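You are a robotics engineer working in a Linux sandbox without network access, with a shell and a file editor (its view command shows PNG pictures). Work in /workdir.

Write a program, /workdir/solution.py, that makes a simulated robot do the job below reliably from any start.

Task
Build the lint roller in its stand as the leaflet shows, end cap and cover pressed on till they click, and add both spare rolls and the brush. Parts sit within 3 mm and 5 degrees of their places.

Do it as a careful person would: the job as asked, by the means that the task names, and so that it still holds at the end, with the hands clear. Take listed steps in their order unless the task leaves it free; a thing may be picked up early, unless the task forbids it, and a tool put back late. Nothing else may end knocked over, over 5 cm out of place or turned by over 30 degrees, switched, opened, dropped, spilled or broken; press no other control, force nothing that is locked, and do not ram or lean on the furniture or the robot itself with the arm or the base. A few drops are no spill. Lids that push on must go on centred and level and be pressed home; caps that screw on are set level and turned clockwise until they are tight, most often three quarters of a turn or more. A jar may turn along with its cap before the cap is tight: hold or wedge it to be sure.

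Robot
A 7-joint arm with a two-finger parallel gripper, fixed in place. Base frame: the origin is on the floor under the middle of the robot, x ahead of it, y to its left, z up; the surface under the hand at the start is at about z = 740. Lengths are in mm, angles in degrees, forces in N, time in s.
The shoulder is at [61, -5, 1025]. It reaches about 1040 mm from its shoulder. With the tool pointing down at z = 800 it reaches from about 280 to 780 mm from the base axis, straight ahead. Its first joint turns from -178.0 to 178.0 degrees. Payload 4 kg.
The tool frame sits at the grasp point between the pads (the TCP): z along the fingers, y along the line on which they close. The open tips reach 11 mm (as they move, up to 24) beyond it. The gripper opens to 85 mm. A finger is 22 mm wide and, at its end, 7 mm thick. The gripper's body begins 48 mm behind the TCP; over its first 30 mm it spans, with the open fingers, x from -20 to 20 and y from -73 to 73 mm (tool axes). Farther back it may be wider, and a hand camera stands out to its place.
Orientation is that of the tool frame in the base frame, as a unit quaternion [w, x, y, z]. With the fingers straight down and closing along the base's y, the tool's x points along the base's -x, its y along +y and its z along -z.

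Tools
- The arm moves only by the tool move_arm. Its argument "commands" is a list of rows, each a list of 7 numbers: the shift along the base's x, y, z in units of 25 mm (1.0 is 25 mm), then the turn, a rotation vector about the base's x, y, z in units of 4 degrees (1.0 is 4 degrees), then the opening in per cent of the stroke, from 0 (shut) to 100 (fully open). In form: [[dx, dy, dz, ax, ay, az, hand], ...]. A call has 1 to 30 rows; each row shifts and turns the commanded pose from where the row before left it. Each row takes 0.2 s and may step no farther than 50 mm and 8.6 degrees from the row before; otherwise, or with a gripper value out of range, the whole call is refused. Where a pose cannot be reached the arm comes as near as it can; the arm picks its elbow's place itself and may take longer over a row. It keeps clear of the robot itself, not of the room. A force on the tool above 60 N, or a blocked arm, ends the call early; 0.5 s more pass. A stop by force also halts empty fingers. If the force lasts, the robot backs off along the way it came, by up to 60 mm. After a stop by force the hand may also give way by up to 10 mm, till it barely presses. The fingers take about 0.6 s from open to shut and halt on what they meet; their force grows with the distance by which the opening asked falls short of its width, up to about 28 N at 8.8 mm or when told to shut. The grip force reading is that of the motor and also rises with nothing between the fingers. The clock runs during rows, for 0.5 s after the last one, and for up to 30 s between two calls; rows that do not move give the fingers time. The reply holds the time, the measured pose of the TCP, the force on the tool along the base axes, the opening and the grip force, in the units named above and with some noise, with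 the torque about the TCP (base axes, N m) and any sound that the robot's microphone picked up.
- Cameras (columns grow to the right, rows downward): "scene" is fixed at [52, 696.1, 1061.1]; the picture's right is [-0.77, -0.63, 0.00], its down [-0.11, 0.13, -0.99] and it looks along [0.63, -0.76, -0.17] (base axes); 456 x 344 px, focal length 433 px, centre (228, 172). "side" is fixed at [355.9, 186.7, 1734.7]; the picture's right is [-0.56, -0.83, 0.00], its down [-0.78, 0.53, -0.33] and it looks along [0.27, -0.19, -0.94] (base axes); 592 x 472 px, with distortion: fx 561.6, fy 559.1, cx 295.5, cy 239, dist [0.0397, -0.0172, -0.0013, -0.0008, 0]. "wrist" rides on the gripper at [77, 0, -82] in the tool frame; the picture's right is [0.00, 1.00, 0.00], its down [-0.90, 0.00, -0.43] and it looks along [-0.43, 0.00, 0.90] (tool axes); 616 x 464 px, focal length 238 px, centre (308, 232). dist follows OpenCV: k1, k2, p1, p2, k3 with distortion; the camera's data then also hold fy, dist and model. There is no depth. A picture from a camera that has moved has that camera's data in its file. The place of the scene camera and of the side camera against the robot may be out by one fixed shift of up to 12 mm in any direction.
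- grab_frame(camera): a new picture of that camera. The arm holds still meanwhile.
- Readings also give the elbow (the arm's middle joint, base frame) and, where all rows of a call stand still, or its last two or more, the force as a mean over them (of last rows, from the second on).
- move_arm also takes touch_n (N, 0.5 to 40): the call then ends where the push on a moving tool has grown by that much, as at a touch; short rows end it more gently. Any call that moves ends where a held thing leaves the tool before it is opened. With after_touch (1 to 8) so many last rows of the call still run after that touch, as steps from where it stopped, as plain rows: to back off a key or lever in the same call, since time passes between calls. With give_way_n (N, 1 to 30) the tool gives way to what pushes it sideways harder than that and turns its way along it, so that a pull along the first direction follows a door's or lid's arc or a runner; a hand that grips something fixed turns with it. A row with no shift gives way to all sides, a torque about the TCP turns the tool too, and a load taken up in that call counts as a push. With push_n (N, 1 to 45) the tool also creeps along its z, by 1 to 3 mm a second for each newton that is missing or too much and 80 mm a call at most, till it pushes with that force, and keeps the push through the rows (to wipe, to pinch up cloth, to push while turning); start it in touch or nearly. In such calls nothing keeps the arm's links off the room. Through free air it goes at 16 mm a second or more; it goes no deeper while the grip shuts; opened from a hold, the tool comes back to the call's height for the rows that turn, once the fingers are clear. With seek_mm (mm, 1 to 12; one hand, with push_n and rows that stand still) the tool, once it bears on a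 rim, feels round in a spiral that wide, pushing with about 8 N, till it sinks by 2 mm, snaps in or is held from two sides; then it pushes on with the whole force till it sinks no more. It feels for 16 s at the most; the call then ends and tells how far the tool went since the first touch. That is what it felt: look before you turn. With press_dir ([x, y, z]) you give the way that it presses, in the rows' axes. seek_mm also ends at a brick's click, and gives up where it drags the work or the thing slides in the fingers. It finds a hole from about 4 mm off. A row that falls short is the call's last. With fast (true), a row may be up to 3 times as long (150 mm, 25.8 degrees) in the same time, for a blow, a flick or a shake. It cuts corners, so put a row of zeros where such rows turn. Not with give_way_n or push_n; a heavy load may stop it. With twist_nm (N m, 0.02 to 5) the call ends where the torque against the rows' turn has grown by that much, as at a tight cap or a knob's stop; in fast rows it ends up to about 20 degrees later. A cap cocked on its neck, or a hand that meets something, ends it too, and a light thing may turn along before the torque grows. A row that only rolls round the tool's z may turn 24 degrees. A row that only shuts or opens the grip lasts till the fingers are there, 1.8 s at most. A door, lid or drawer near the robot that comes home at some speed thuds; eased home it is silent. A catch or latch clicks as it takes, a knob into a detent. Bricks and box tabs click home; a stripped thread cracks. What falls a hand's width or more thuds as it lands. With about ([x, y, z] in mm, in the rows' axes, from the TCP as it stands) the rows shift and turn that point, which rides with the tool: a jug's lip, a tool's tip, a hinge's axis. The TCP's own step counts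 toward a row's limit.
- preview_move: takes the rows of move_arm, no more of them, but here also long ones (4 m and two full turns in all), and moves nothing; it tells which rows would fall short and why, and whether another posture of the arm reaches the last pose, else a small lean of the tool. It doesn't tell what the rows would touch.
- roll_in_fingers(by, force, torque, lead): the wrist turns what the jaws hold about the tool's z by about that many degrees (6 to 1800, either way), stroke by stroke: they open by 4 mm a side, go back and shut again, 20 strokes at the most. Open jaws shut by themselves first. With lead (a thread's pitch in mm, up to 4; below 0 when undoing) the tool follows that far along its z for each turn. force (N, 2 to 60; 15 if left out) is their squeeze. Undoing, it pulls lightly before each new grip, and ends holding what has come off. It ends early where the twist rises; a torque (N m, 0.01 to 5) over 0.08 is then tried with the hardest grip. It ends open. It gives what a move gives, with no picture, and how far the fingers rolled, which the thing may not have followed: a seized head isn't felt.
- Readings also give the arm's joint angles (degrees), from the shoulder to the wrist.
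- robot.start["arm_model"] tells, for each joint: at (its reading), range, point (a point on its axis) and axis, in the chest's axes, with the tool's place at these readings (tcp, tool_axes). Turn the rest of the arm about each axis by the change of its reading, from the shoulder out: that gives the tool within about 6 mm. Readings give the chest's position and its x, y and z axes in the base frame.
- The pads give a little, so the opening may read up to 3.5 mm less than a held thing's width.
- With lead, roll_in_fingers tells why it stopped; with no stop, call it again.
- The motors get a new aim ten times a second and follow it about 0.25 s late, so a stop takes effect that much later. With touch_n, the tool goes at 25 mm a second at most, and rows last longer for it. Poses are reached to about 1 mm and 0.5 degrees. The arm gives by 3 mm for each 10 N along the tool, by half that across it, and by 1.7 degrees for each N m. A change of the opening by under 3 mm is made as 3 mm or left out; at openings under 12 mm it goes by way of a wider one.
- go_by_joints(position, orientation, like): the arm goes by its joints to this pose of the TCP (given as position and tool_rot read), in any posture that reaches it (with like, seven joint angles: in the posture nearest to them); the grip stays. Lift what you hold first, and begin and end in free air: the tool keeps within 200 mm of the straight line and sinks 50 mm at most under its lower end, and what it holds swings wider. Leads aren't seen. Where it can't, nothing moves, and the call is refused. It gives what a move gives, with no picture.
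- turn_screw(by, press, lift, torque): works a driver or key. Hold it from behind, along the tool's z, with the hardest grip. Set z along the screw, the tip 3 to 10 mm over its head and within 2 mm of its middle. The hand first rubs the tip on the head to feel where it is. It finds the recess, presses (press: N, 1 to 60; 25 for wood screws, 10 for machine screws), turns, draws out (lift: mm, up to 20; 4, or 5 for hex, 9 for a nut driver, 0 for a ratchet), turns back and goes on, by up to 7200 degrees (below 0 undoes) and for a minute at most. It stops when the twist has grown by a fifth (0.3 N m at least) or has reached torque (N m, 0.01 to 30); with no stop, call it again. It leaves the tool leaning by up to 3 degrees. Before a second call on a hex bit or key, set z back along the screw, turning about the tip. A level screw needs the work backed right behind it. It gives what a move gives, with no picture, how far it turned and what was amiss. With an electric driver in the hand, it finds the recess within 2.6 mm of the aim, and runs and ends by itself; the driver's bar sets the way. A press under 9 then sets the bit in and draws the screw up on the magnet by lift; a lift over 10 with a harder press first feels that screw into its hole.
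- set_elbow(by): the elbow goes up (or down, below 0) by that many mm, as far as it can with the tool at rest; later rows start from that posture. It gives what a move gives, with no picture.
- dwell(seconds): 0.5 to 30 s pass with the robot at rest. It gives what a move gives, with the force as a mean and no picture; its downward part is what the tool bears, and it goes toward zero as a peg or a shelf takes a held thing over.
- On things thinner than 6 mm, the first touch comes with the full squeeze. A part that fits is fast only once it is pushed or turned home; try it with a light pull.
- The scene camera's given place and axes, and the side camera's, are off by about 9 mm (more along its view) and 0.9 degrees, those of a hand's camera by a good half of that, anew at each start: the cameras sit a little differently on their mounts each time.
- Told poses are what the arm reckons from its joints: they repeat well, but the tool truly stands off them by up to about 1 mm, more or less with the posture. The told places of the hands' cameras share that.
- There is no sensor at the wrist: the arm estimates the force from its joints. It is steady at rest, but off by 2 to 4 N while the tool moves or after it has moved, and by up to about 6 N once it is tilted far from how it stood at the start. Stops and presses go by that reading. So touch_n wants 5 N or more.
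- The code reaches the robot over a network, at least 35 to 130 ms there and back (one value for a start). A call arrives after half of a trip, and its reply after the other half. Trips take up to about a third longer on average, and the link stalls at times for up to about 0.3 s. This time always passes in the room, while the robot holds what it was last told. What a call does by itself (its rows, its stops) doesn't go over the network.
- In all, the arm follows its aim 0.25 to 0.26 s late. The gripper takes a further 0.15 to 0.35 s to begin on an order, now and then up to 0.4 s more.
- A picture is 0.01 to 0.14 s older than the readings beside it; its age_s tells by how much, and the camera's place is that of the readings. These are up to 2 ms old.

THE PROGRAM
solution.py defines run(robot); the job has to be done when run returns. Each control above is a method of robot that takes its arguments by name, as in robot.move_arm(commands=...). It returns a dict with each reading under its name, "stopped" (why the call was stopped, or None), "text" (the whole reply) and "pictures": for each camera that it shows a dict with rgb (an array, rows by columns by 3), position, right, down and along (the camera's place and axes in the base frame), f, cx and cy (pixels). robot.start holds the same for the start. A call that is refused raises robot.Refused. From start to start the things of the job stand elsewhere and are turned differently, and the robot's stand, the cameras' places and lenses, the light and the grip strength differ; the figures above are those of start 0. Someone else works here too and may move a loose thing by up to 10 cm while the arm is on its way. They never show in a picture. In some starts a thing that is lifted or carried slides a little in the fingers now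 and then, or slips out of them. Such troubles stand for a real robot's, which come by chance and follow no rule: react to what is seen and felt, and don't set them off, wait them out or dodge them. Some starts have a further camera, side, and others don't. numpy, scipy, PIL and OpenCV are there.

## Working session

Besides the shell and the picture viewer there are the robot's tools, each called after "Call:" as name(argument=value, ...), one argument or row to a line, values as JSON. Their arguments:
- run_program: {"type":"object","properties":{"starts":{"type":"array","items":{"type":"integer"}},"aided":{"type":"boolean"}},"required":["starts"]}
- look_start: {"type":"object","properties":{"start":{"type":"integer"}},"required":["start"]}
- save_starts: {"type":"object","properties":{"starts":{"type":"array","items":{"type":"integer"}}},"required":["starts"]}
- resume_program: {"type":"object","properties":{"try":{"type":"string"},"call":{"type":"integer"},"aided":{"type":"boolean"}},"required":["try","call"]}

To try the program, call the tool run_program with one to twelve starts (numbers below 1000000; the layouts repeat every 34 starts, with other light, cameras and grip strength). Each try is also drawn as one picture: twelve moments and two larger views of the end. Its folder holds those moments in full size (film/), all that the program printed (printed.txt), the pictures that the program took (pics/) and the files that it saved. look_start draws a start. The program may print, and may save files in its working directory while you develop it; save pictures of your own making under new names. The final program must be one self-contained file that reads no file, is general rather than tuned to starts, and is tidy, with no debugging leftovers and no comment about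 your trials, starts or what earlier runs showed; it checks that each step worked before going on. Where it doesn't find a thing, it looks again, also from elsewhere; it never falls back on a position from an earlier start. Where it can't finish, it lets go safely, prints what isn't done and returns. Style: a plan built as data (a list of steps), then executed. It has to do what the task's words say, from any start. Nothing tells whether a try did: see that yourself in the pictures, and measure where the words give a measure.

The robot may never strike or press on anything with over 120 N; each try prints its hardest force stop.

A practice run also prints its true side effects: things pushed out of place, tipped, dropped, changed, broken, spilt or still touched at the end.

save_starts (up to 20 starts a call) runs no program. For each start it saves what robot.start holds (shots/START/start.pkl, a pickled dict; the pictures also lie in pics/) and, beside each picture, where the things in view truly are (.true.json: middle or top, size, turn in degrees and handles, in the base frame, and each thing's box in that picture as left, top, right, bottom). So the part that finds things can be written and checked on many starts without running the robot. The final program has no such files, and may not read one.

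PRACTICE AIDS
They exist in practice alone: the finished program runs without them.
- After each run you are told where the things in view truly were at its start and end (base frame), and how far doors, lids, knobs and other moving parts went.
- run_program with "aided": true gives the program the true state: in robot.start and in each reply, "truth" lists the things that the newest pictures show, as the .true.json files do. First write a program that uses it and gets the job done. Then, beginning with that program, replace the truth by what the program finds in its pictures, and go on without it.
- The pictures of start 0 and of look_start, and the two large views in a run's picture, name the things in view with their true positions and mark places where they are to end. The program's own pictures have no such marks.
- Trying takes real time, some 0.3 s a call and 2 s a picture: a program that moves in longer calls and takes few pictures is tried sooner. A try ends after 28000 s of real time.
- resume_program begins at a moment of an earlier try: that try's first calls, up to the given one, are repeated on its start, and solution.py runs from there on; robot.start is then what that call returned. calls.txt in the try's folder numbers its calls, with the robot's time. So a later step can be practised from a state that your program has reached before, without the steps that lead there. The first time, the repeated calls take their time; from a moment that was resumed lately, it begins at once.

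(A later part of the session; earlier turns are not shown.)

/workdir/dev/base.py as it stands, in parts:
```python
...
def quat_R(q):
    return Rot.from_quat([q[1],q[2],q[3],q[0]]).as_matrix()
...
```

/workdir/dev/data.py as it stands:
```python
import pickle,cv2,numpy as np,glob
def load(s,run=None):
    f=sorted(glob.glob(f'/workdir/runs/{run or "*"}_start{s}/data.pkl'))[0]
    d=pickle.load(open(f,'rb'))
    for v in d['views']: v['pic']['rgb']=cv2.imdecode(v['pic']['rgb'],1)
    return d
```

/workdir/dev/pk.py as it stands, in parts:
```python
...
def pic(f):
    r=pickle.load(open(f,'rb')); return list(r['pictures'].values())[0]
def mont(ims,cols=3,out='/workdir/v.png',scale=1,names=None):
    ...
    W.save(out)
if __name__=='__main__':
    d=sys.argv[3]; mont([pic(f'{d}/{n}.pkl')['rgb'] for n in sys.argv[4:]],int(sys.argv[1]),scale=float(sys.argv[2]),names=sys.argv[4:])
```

View /workdir/v.png

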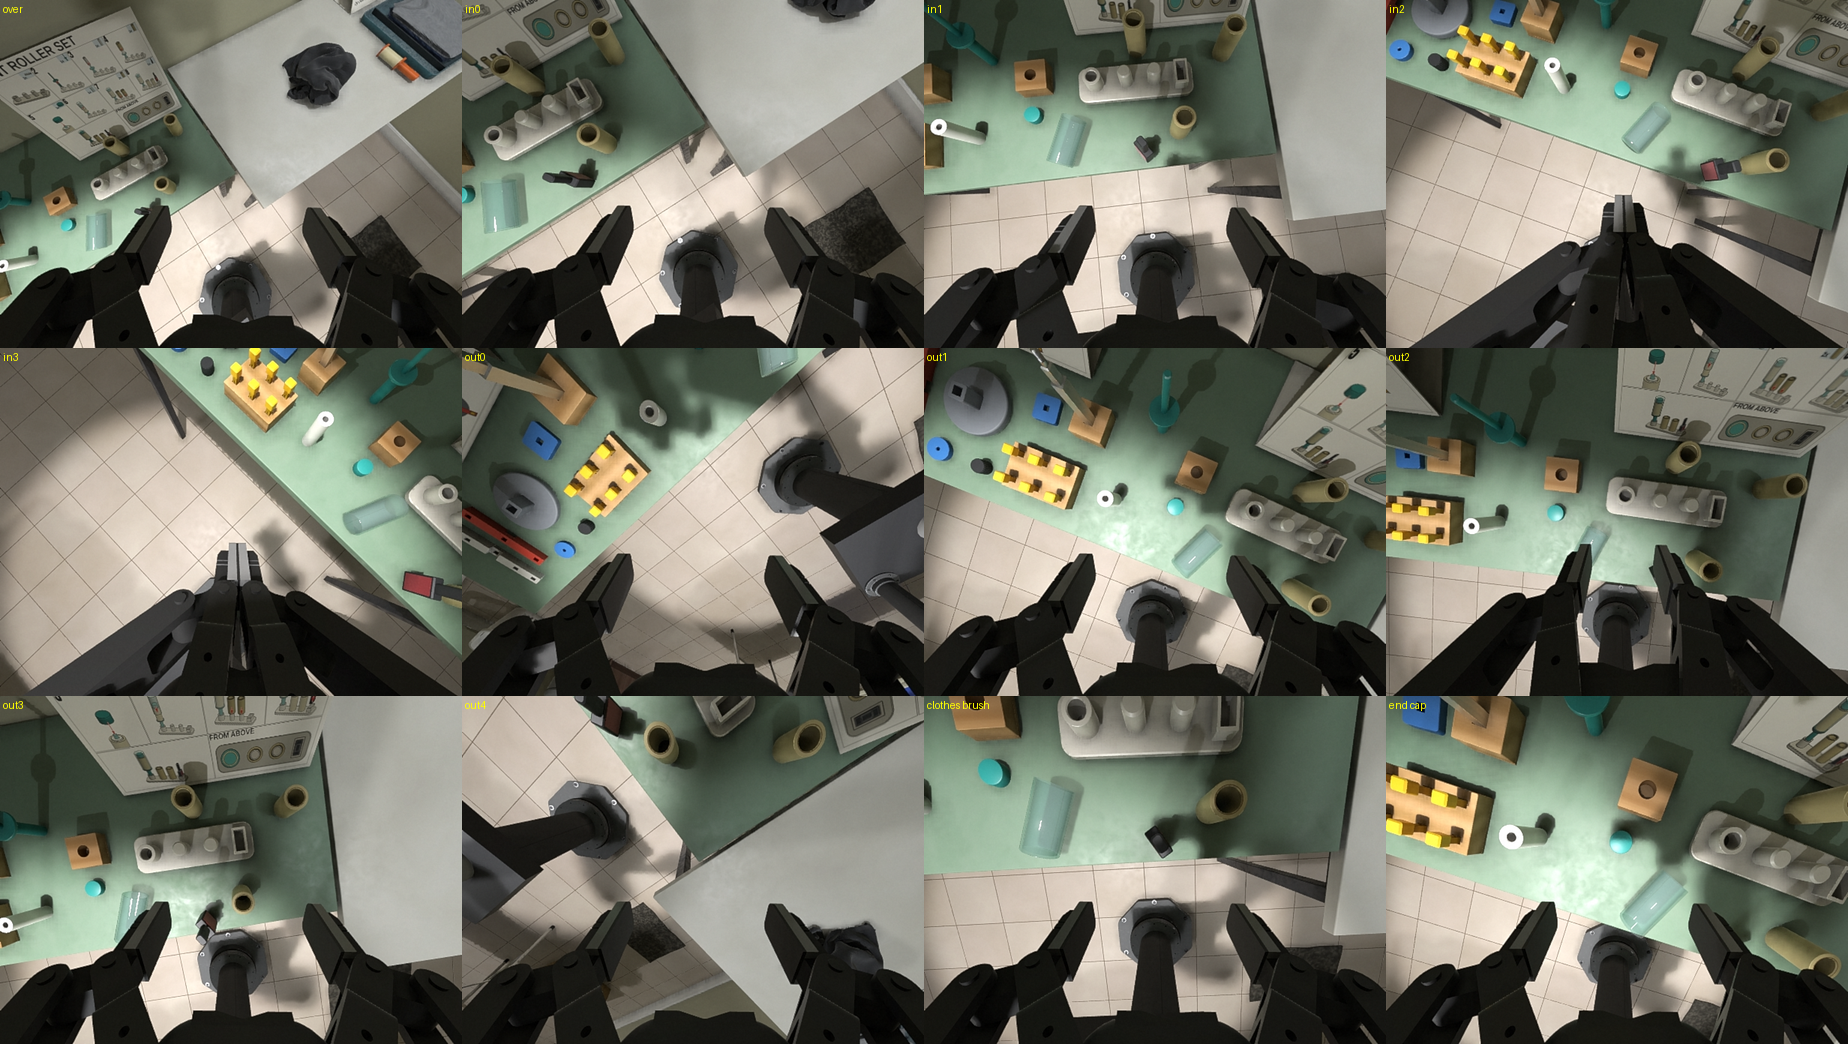

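View /workdir/v1.png

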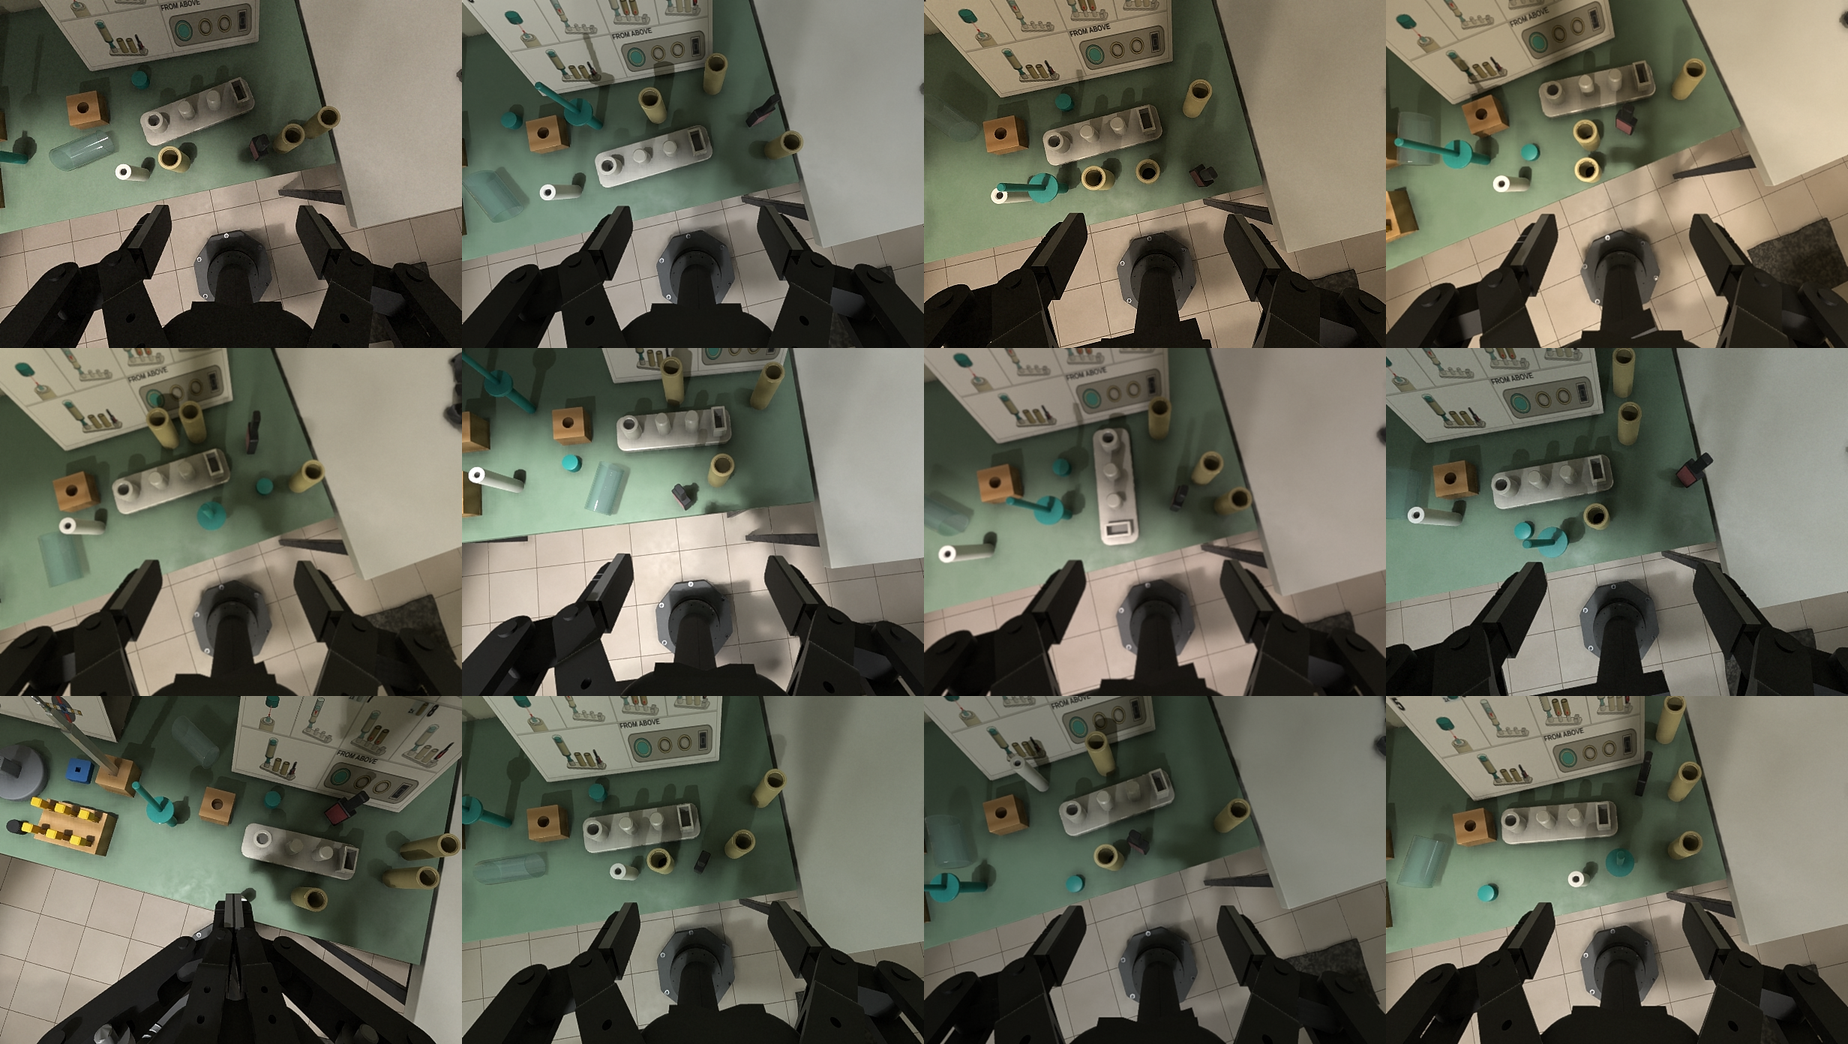

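```bash
cd /workdir; cat > dev/vis0.py <<'E'
import numpy as np, cv2
from scipy.spatial.transform import Rotation as Rot
from collections import namedtuple
Prism=namedtuple('Prism','x hx hy round z0 z1 bore')
def cyl(r,z0,z1,bore=None,x=0.): return Prism(x,r,r,r,z0,z1,bore and (bore,bore,bore))
def box(hx,hy,c,z0,z1,bore=None,x=0.): return Prism(x,hx,hy,c,z0,z1,bore)
def pose(p=(0,0,0),R=np.eye(3)):
    T=np.eye(4); T[:3,:3]=R; T[:3,3]=p; return T
def twist(v): return pose(v[:3],Rot.from_rotvec(v[3:],degrees=True).as_matrix())
def yawed(x,y,z,a): return pose((x,y,z),Rot.from_euler('z',a,degrees=True).as_matrix())
def app(T,P): return P@T[:3,:3].T+T[:3,3]
inv=np.linalg.inv
def sd2(x,y,hx,hy,c):
    a,b=np.abs(x)-hx+c,np.abs(y)-hy+c
    return np.hypot(np.maximum(a,0),np.maximum(b,0))+np.minimum(np.maximum(a,b),0)-c
def outline(hx,hy,c,n=40):
    a=(np.arange(n)+.5)*2*np.pi/n; N=np.stack([np.cos(a),np.sin(a)],1)
    P=np.sign(N)*[hx-c,hy-c]+c*N
    if hx-c>.01 or hy-c>.01:
        if c<5: P,N=P[:0],N[:0]
        u=np.linspace(-.9,.9,16)
        for s in (1,-1):
            P=np.vstack([P,np.stack([u*(hx-c),0*u+s*hy],1),np.stack([0*u+s*hx,u*(hy-c)],1)])
            N=np.vstack([N,np.tile([0,s],(16,1)),np.tile([s,0],(16,1))])
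    return P,np.stack([-N[:,1],N[:,0]],1)
def contour(shape,eye):
    Ps,Ts,ids=[],[],[]
    for i,s in enumerate(shape):
        for j,o in enumerate([(s.hx,s.hy,s.round)]+([s.bore] if s.bore else [])):
            P,T=outline(*o)
            for k,z in enumerate((s.z0,s.z1)):
                Ps.append(np.c_[P+[s.x,0],np.full(len(P),z)]); Ts.append(np.c_[T,np.zeros(len(P))]); ids+= [(i,j,k)]*len(P)
        e=eye[:2]-[s.x,0]
        C=np.array([[1,1],[1,-1],[-1,1],[-1,-1]])*[s.hx-s.round,s.hy-s.round]
        d=e-C; L=np.maximum(np.linalg.norm(d,axis=1),s.round+1e-6); b=np.arctan2(d[:,1],d[:,0]); w=np.arccos(s.round/L)
        for sg in (1,-1):
            Q=C+s.round*np.stack([np.cos(b+sg*w),np.sin(b+sg*w)],1); V=Q-e
            q=Q[np.argmin(sg*np.arctan2(-e[0]*V[:,1]+e[1]*V[:,0],-e@V.T))]
            z=s.z0+(s.z1-s.z0)*np.linspace(.08,.92,16)
            Ps.append(np.c_[np.tile(q+[s.x,0],(16,1)),z]); Ts.append(np.tile([0,0,1.],(16,1))); ids+=[(i,2,0)]*16
    return np.vstack(Ps),np.vstack(Ts),np.array(ids)
def hidden(shape,P,eye):
    D=eye-P; out=np.zeros(len(P),bool); dz=np.where(np.abs(D[:,2])<1e-6,1e-6,D[:,2])
    for s in shape:
        ta,tb=(s.z0+.15-P[:,2])/dz,(s.z1-.15-P[:,2])/dz
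        t0,t1=np.maximum(np.minimum(ta,tb),0),np.minimum(np.maximum(ta,tb),1)
        dd=np.maximum((D[:,:2]**2).sum(1),1e-6); tc=((np.array([s.x,0])-P[:,:2])*D[:,:2]).sum(1)/dd; w=np.hypot(s.hx,s.hy)/np.sqrt(dd)
        t0,t1=np.maximum(t0,tc-w),np.minimum(t1,tc+w)
        t=t0[:,None]+(t1-t0)[:,None]*np.linspace(0,1,12)
        x,y=P[:,:1]+t*D[:,:1]-s.x,P[:,1:2]+t*D[:,1:2]
        ins=sd2(x,y,s.hx,s.hy,s.round)<-.15
        if s.bore: ins&=sd2(x,y,*s.bore)>.15
        out|=ins.any(1)&(t1>t0)
    return out
class View:
    def __init__(s,pic):
        s.rgb=pic['rgb']; s.f=pic['f']; s.c=np.array([pic['cx']-.5,pic['cy']-.5])
        R=np.stack([pic['right'],pic['down'],pic['along']],1); s.told=pose(pic['position'],Rot.from_matrix(R).as_matrix()); s.T=s.told
        L=np.log(s.rgb.astype(np.float32)+15); m=L.mean(2,keepdims=True)
        s.feat=cv2.GaussianBlur(m+1.5*(L-m),(0,0),.6)
        dark=(cv2.blur(s.rgb.max(2),(3,3))<62).astype(np.uint8); dark[:255]=0
        s.mask=cv2.dilate(cv2.morphologyEx(dark,cv2.MORPH_CLOSE,np.ones((15,15))),np.ones((13,13)))>0
    def proj(s,P,T=None,f=None):
        T=s.T if T is None else T
        Q=(P-T[:3,3])@T[:3,:3]; return Q[:,:2]/np.maximum(Q[:,2:],1)*(f or s.f)+s.c
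    def edges(s,uv,n,reach):
        k=np.arange(-reach-1,reach+1.01,.5); t=np.stack([-n[:,1],n[:,0]],1); prof=0
        for o in (-1,0,1):
            X=(uv[:,None]+k[None,:,None]*n[:,None]+o*t[:,None]).astype(np.float32)
            prof=prof+cv2.remap(s.feat,X[...,0],X[...,1],cv2.INTER_LINEAR,borderMode=cv2.BORDER_REPLICATE)/3
        g=np.linalg.norm(prof[:,2:]-prof[:,:-2],axis=2); k=k[1:-1]
        pk=(g[:,1:-1]>=g[:,:-2])&(g[:,1:-1]>g[:,2:])
        i=np.argmax(pk*np.sqrt(g[:,1:-1])*np.exp(-.5*(k[1:-1]/reach*1.5)**2),1)+1; r=np.arange(len(uv))
        a,b,c=g[r,i-1],g[r,i],g[r,i+1]
        return k[i]+.25*(a-c)/np.minimum(a-2*b+c,-1e-9),b*pk[r,i-1]
E
cat > dev/dims.py <<'E'
import sys; sys.path.insert(0,'/workdir/dev')
from vis0 import *; from pk import pic,mont
from scipy.optimize import least_squares
np.set_printoptions(precision=2,suppress=True,linewidth=150)
D=dict(bt=12,bc=20,sx=-95,sr=19,sb=12,sz=42,p1=-15,p2=45,pr=14,pz=52,lx=105,lhx=15.5,lhy=28,lbx=11,lby=23,lz=38,
  hg=11,hf0=68,hf1=73,hfr=28,hs=6,ht=170,spr=15,spb=7,spz=82,rr=23,rb=16,rz=80,cr=19,cz=16,vr=27.5,vz=106,bhx=10,bhy=22,bz=55,bgx=6,bgy=11,bt2=110,sl=135,sw=42,
  stx=650,sty=40,sta=-90,hax=714,hay=358,spx=547,spy=79,r1x=557,r1y=0,r2x=568,r2y=-168,r3x=681,r3y=-253,brx=544,bry=-84,bra=56,cax=752,cay=133,cvx=595,cvy=330,cva=90,
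  c0=0,c1=0,c2=0,c3=0,c4=0,c5=0,f=237.5,tz=740)
def scene(d):
    class N: pass
    n=N(); n.__dict__.update(d); z=n.tz
    roll=[cyl(n.rr,0,n.rz,n.rb)]
    return [([box(n.sl,n.sw,n.bc,0,n.bt),cyl(n.sr,n.bt,n.sz,n.sb,n.sx),cyl(n.pr,n.bt,n.pz,None,n.p1),cyl(n.pr,n.bt,n.pz,None,n.p2),box(n.lhx,n.lhy,.5,n.bt,n.lz,(n.lbx,n.lby,.3),n.lx)],yawed(n.stx,n.sty,z,n.sta)),
     ([cyl(n.hg,0,n.hf0),cyl(n.hfr,n.hf0,n.hf1),cyl(n.hs,n.hf1,n.ht)],yawed(n.hax,n.hay,z,0)),([cyl(n.spr,0,n.spz,n.spb)],yawed(n.spx,n.spy,z,0)),
     (roll,yawed(n.r1x,n.r1y,z,0)),(roll,yawed(n.r2x,n.r2y,z,0)),(roll,yawed(n.r3x,n.r3y,z,0)),
     ([box(n.bhx,n.bhy,3,0,n.bz),box(n.bgx,n.bgy,4,n.bz,n.bt2)],yawed(n.brx,n.bry,z,n.bra)),([cyl(n.cr,0,n.cz)],yawed(n.cax,n.cay,z,0)),
     ([cyl(n.vr,-n.vz/2,n.vz/2,n.vr-.01)],yawed(n.cvx,n.cvy,z+n.vr,n.cva)@twist([0,0,0,0,90,0]))]
names='sv0 sv1 sv2 st0 st1 st2 st3 st4 st5 br0 br2 sp0 cv0 cv1 cv2 cv3 cv4 ha0 ha1 ha2 cap0'.split()
V=[View(pic(f'/workdir/runs/005_start9/{n}.pkl')) for n in names]
def camT(v,d,i): return v.told@twist([d[f'c{k}'] for k in range(6)])@twist(d.get('pv',np.zeros((len(V),6)))[i])
def measure(d,reach):
    obs=[]; S=scene(d)
    for i,v in enumerate(V):
        v.T=camT(v,d,i); v.f=d['f']
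        for j,(sh,T) in enumerate(S):
            eye=app(inv(T),v.T[:3,3]); P,Tn,ids=contour(sh,eye); W=app(T,P); uv=v.proj(W)
            ok=(uv>8).all(1)&(uv<[608,456]).all(1)
            if ok.sum()<10 or np.linalg.norm(eye)>450: continue
            ok[ok]&=~v.mask[uv[ok,1].astype(int),uv[ok,0].astype(int)]
            for k,(s2,T2) in enumerate(S[:-1]): ok&=~hidden(s2,app(inv(T2),W),app(inv(T2),v.T[:3,3]))
            if ok.sum()<5: continue
            t=v.proj(app(T,P+.1*Tn))-uv; t/=np.linalg.norm(t,axis=1)[:,None]+1e-12; n=np.stack([t[:,1],-t[:,0]],1)
            idx=np.where(ok)[0]; off,g=v.edges(uv[idx],n[idx],reach); k=g>.03
            obs.append((i,j,idx[k],(uv[idx]+off[:,None]*n[idx])[k],n[idx][k],np.minimum(g[k]/.1,1),ids[idx][k]))
    return obs
def resid(d,obs):
    S=scene(d); out=[]; CT=[camT(v,d,i) for i,v in enumerate(V)]
    for i,j,idx,uv,n,w,_ in obs:
        sh,T=S[j]; P=contour(sh,app(inv(T),CT[i][:3,3]))[0][idx]
        out.append(((V[i].proj(app(T,P),CT[i],d['f'])-uv)*n).sum(1)*w)
    return np.concatenate(out)
def solve(d,keys,obs,sc):
    x=np.array([d[k] for k in keys],float); r=resid(d,obs)
    J=np.stack([(resid({**d,k:d[k]+.02},obs)-r)/.02 for k in keys],1); dx=0*x
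    for it in range(15):
        w=1/(1+((r+J@dx)/sc)**2); dx=-np.linalg.solve((J.T*w)@J+.3*np.eye(len(x)),(J.T*w)@r)
    d.update({k:x[i]+dx[i] for i,k in enumerate(keys)}); return np.median(np.abs(r+J@dx))
def draw(d,i,crop=None,z=2):
    v=V[i]; v.T=camT(v,d,i); im=cv2.resize(v.rgb,None,fx=z,fy=z,interpolation=cv2.INTER_CUBIC); S=scene(d)
    for sh,T in S:
        P=contour(sh,app(inv(T),v.T[:3,3]))[0]; W=app(T,P); ok=np.ones(len(P),bool)
        for s2,T2 in S[:-1]: ok&=~hidden(s2,app(inv(T2),W),app(inv(T2),v.T[:3,3]))
        for u in (v.proj(W[ok])+.5)*z:
            if abs(u).max()<5000: cv2.circle(im,(int(u[0]),int(u[1])),1,(255,0,0),-1)
    return im if crop is None else im[crop[1]*z:crop[3]*z,crop[0]*z:crop[2]*z]
if __name__=='__main__':
    import pickle
    cam=[f'c{k}' for k in range(6)]; ks=list(D); poses=ks[ks.index('stx'):ks.index('c0')]; dims=ks[:ks.index('stx')]
    for reach in (8,6,4): print(solve(D,cam,measure(D,reach),1.5),[round(D[k],2) for k in cam])
    for reach in (8,7,6,5,4,3,2,2): print(solve(D,cam+poses+dims,measure(D,reach),reach/5),[round(D[k],2) for k in cam])
    print({k:round(float(v),1) for k,v in D.items()}); pickle.dump(D,open('/workdir/dev/D.pkl','wb'))
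    mont([draw(D,names.index(n),(100,0,520,330)) for n in ('st0','st5','br2','ha1')],2)
E
time python3 dev/dims.py
```

```text
1.428466458673966 [np.float64(-4.67), np.float64(0.44), np.float64(-0.79), np.float64(-0.09), np.float64(0.1), np.float64(0.5)]
0.8496003323467924 [np.float64(-5.88), np.float64(0.94), np.float64(-0.64), np.float64(0.01), np.float64(0.14), np.float64(0.61)]
0.7287663857641506 [np.float64(-6.0), np.float64(1.1), np.float64(-0.59), np.float64(0.06), np.float64(0.12), np.float64(0.62)]
0.4997456945495884 [np.float64(-7.34), np.float64(2.02), np.float64(0.42), np.float64(0.27), np.float64(0.13), np.float64(0.59)]
0.4057077184627511 [np.float64(-7.45), np.float64(2.09), np.float64(0.45), np.float64(0.29), np.float64(0.12), np.float64(0.58)]
0.36990307359184016 [np.float64(-7.48), np.float64(2.14), np.float64(0.42), np.float64(0.3), np.float64(0.12), np.float64(0.58)]
0.3543817112332407 [np.float64(-7.49), np.float64(2.16), np.float64(0.4), np.float64(0.3), np.float64(0.12), np.float64(0.58)]
0.33983825944475465 [np.float64(-7.48), np.float64(2.18), np.float64(0.35), np.float64(0.3), np.float64(0.12), np.float64(0.58)]
0.3284617144745577 [np.float64(-7.48), np.float64(2.19), np.float64(0.32), np.float64(0.31), np.float64(0.12), np.float64(0.58)]
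0.3041041116812444 [np.float64(-7.48), np.float64(2.23), np.float64(0.26), np.float64(0.31), np.float64(0.12), np.float64(0.58)]
0.30280060957796495 [np.float64(-7.48), np.float64(2.24), np.float64(0.25), np.float64(0.31), np.float64(0.12), np.float64(0.58)]
{'bt': 11.9, 'bc': 20.8, 'sx': -95.3, 'sr': 19.9, 'sb': 12.2, 'sz': 44.2, 'p1': -22.1, 'p2': 43.0, 'pr': 15.0, 'pz': 50.1, 'lx': 104.3, 'lhx': 14.8, 'lhy': 27.7, 'lbx': 10.5, 'lby': 22.6, 'lz': 37.0, 'hg': 11.3, 'hf0': 72.8, 'hf1': 77.0, 'hfr': 27.8, 'hs': 5.9, 'ht': 168.4, 'spr': 15.1, 'spb': 6.1, 'spz': 80.4, 'rr': 22.9, 'rb': 15.4, 'rz': 78.3, 'cr': 18.8, 'cz': 14.7, 'vr': 27.2, 'vz': 105.3, 'bhx': 10.1, 'bhy': 21.9, 'bz': 58.7, 'bgx': 7.3, 'bgy': 10.7, 'bt2': 107.4, 'sl': 135.2, 'sw': 42.0, 'stx': 649.7, 'sty': 41.6, 'sta': -90.0, 'hax': 713.8, 'hay': 360.3, 'spx': 546.6, 'spy': 80.4, 'r1x': 556.8, 'r1y': 1.4, 'r2x': 567.8, 'r2y': -166.8, 'r3x': 680.8, 'r3y': -251.9, 'brx': 543.1, 'bry': -82.6, 'bra': 55.8, 'cax': 751.6, 'cay': 134.4, 'cvx': 594.9, 'cvy': 331.1, 'cva': 90.0, 'c0': -7.5, 'c1': 2.2, 'c2': 0.3, 'c3': 0.3, 'c4': 0.1, 'c5': 0.6, 'f': 237.5, 'tz': 740.0}
real	0m28.709s
user	0m29.984s
sys	0m0.128s
```

View /workdir/v.png

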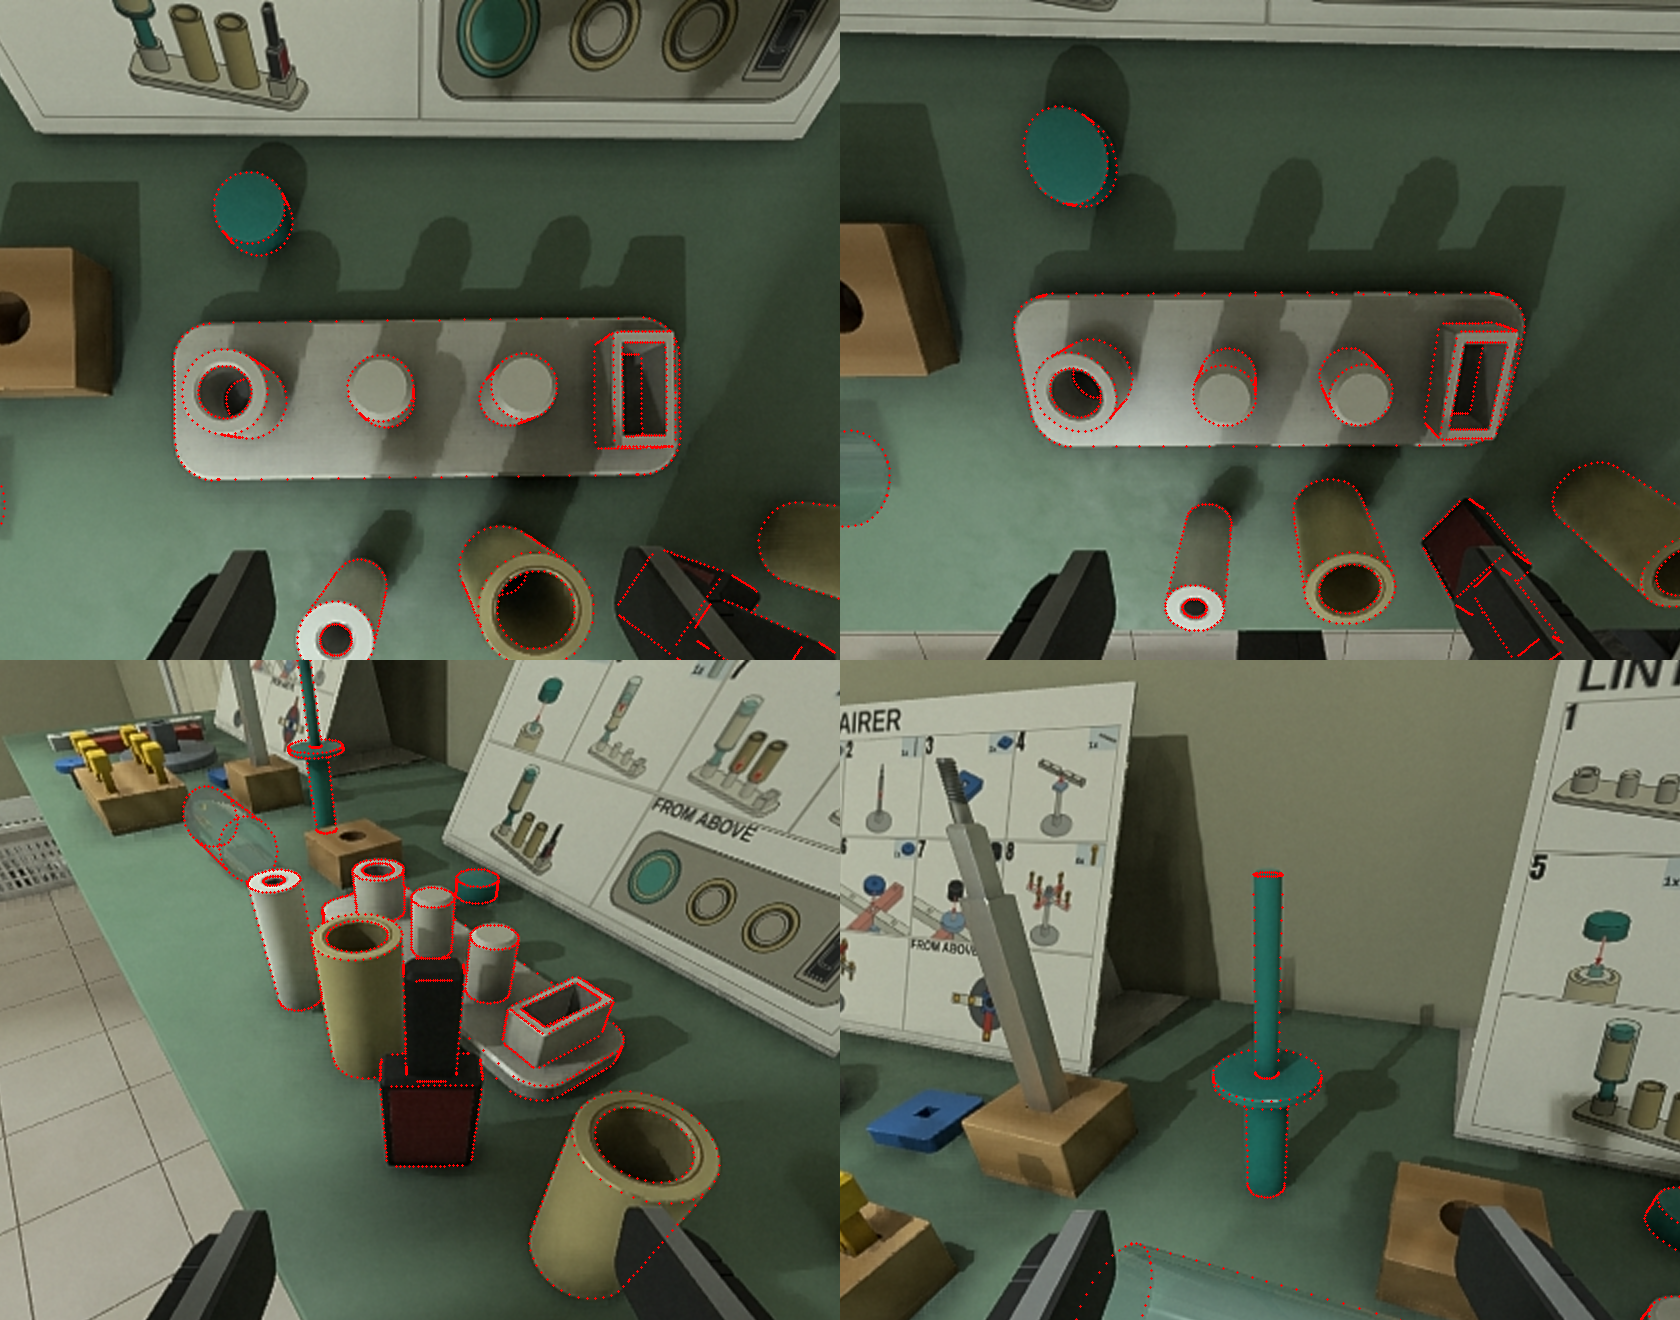

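```bash
cd /workdir; cat > dev/dims2.py <<'E'
from dims import *
import pickle
D=pickle.load(open('/workdir/dev/D.pkl','rb'))
D['pv']=np.zeros((len(V),6))
cam=[f'c{k}' for k in range(6)]; ks=list(D); poses=ks[ks.index('stx'):ks.index('c0')]; dims=ks[:ks.index('stx')]
def solve2(d,keys,obs,sc):
    x=np.array([d[k] for k in keys],float); r=resid(d,obs)
    J=[(resid({**d,k:d[k]+.02},obs)-r)/.02 for k in keys]
    vi=np.concatenate([np.full(len(o[2]),o[0]) for o in obs])
    Jv=[]
    for k in range(6):
        pv=d['pv'].copy(); pv[:,k]+=.02; Jv.append((resid({**d,'pv':pv},obs)-r)/.02)
    for i in range(len(V)):
        for k in range(6): J.append(Jv[k]*(vi==i))
    J=np.stack(J,1); pri=np.r_[np.full(len(x),.05),np.tile([1/.4**2]*3+[1/.07**2]*3,len(V))*3]; x0=np.r_[0*x,d['pv'].ravel()]; dx=0*x0
    for it in range(15):
        w=1/(1+((r+J@dx)/sc)**2); dx=-np.linalg.solve((J.T*w)@J+np.diag(pri),(J.T*w)@r+pri*x0)
    d.update({k:x[i]+dx[i] for i,k in enumerate(keys)}); d['pv']=d['pv']+dx[len(x):].reshape(-1,6); return np.median(np.abs(r+J@dx))
for reach in (3,2,2,2): print(solve2(D,cam+poses+dims+['tz','f'],measure(D,reach),.4),[round(float(D[k]),2) for k in cam+['tz','f']])
print({k:round(float(v),1) for k,v in D.items() if k!='pv'}); print(D['pv'].std(0)); pickle.dump(D,open('/workdir/dev/D2.pkl','wb'))
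# fingers
ims=[]
for n in ('f100','f60','f20','f0'):
    r=pickle.load(open(f'/workdir/runs/005_start9/{n}.pkl','rb')); v=View(r['pictures']['wrist'])
    w={'f100':85.1,'f60':51,'f20':17,'f0':0}[n]
    a=np.arcsin(.4313); Tc=pose([77,0,-82],np.array([[0,1,0],[-np.cos(a),0,-np.sin(a)],[-np.sin(a),0,np.cos(a)]]).T)@twist([D[k] for k in cam])
    tip=-77.5+np.sqrt(57.5**2-(w/2-5.7)**2)+44.5
    im=cv2.resize((255*(v.rgb/255.)**.55).astype(np.uint8),None,fx=3,fy=3,interpolation=cv2.INTER_CUBIC)
    for sg in (1,-1):
        C=np.array([[x,sg*(w/2+y),tip-z] for x in (-11,11) for y in (0,7) for z in (0,37.5)])
        for u in (v.proj(C,Tc)+.5)*3: cv2.circle(im,(int(u[0]),int(u[1])),2,(255,0,0),-1)
    ims.append(im[3*245:3*400,3*160:3*480])
mont(ims,2)
E
time python3 dev/dims2.py; head -12 runs/005_start9/printed.txt | grep -o "op [0-9.]*" | tr '\n' ' '; python3 - <<'E'
import sys; sys.path.insert(0,'/workdir/dev')
from data import *; from vis0 import *; from base import quat_R
np.set_printoptions(precision=4,suppress=True)
for s in (0,1,5):
  for v in load(s)['views'][:2]:
    T=pose(v['state']['position'],quat_R(v['state']['tool_rot'])); M=inv(T)@View(v['pic']).told; print(M[:3,3],M[:3,2],M[:3,0])
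E
```

```text
0.23812563629053982 [-7.45, 2.04, 0.17, 0.27, 0.12, 0.59, 739.62, 237.72]
0.22898269358557444 [-7.46, 2.05, 0.14, 0.27, 0.13, 0.58, 739.53, 237.74]
0.2250689959151889 [-7.46, 2.06, 0.15, 0.27, 0.13, 0.57, 739.51, 237.74]
0.2274092422613923 [-7.46, 2.06, 0.15, 0.28, 0.13, 0.57, 739.52, 237.74]
{'bt': 11.9, 'bc': 20.6, 'sx': -95.1, 'sr': 20.0, 'sb': 12.2, 'sz': 44.5, 'p1': -22.0, 'p2': 43.1, 'pr': 15.0, 'pz': 50.6, 'lx': 104.3, 'lhx': 14.7, 'lhy': 27.7, 'lbx': 10.5, 'lby': 22.5, 'lz': 37.4, 'hg': 11.2, 'hf0': 73.2, 'hf1': 77.6, 'hfr': 27.7, 'hs': 5.9, 'ht': 168.7, 'spr': 15.1, 'spb': 6.1, 'spz': 80.9, 'rr': 22.9, 'rb': 15.4, 'rz': 78.8, 'cr': 18.7, 'cz': 15.1, 'vr': 27.3, 'vz': 105.6, 'bhx': 10.0, 'bhy': 21.9, 'bz': 59.2, 'bgx': 7.3, 'bgy': 10.7, 'bt2': 107.9, 'sl': 135.2, 'sw': 42.1, 'stx': 649.8, 'sty': 41.6, 'sta': -89.9, 'hax': 713.6, 'hay': 360.2, 'spx': 546.7, 'spy': 80.3, 'r1x': 556.8, 'r1y': 1.4, 'r2x': 567.9, 'r2y': -166.6, 'r3x': 681.0, 'r3y': -251.9, 'brx': 543.2, 'bry': -82.6, 'bra': 55.7, 'cax': 751.5, 'cay': 134.3, 'cvx': 594.9, 'cvy': 331.1, 'cva': 90.0, 'c0': -7.5, 'c1': 2.1, 'c2': 0.2, 'c3': 0.3, 'c4': 0.1, 'c5': 0.6, 'f': 237.7, 'tz': 739.5}
[0.15 0.14 0.11 0.02 0.02 0.01]
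op 68.3 op 68.3 op 51.3 op 51.3 op 34.5 op 34.5 op 17.2 op 17.2 op 0.0 op 0.0 op 85.1 op 85.1 [ 77.2846   0.8869 -80.3126] [-0.429   0.0006  0.9033] [ 0.0013  1.     -0.    ]
[ 78.1184   1.0774 -80.3178] [-0.4315 -0.0006  0.9021] [-0.0005  1.      0.0004]
[ 76.6116  -1.4342 -80.9931] [-0.431  -0.0013  0.9023] [0.001 1.    0.002]
[ 76.3765  -2.1106 -81.1834] [-0.4322  0.0015  0.9018] [ 0.0015  1.     -0.001 ]
[ 78.0523  -0.1168 -79.9246] [-0.4294 -0.0015  0.9031] [-0.0008  1.      0.0013]
[ 78.1876   0.1901 -80.3639] [-0.4296 -0.0013  0.903 ] [-0.002   1.      0.0005]
real	0m15.862s
user	0m17.309s
sys	0m0.194s
```

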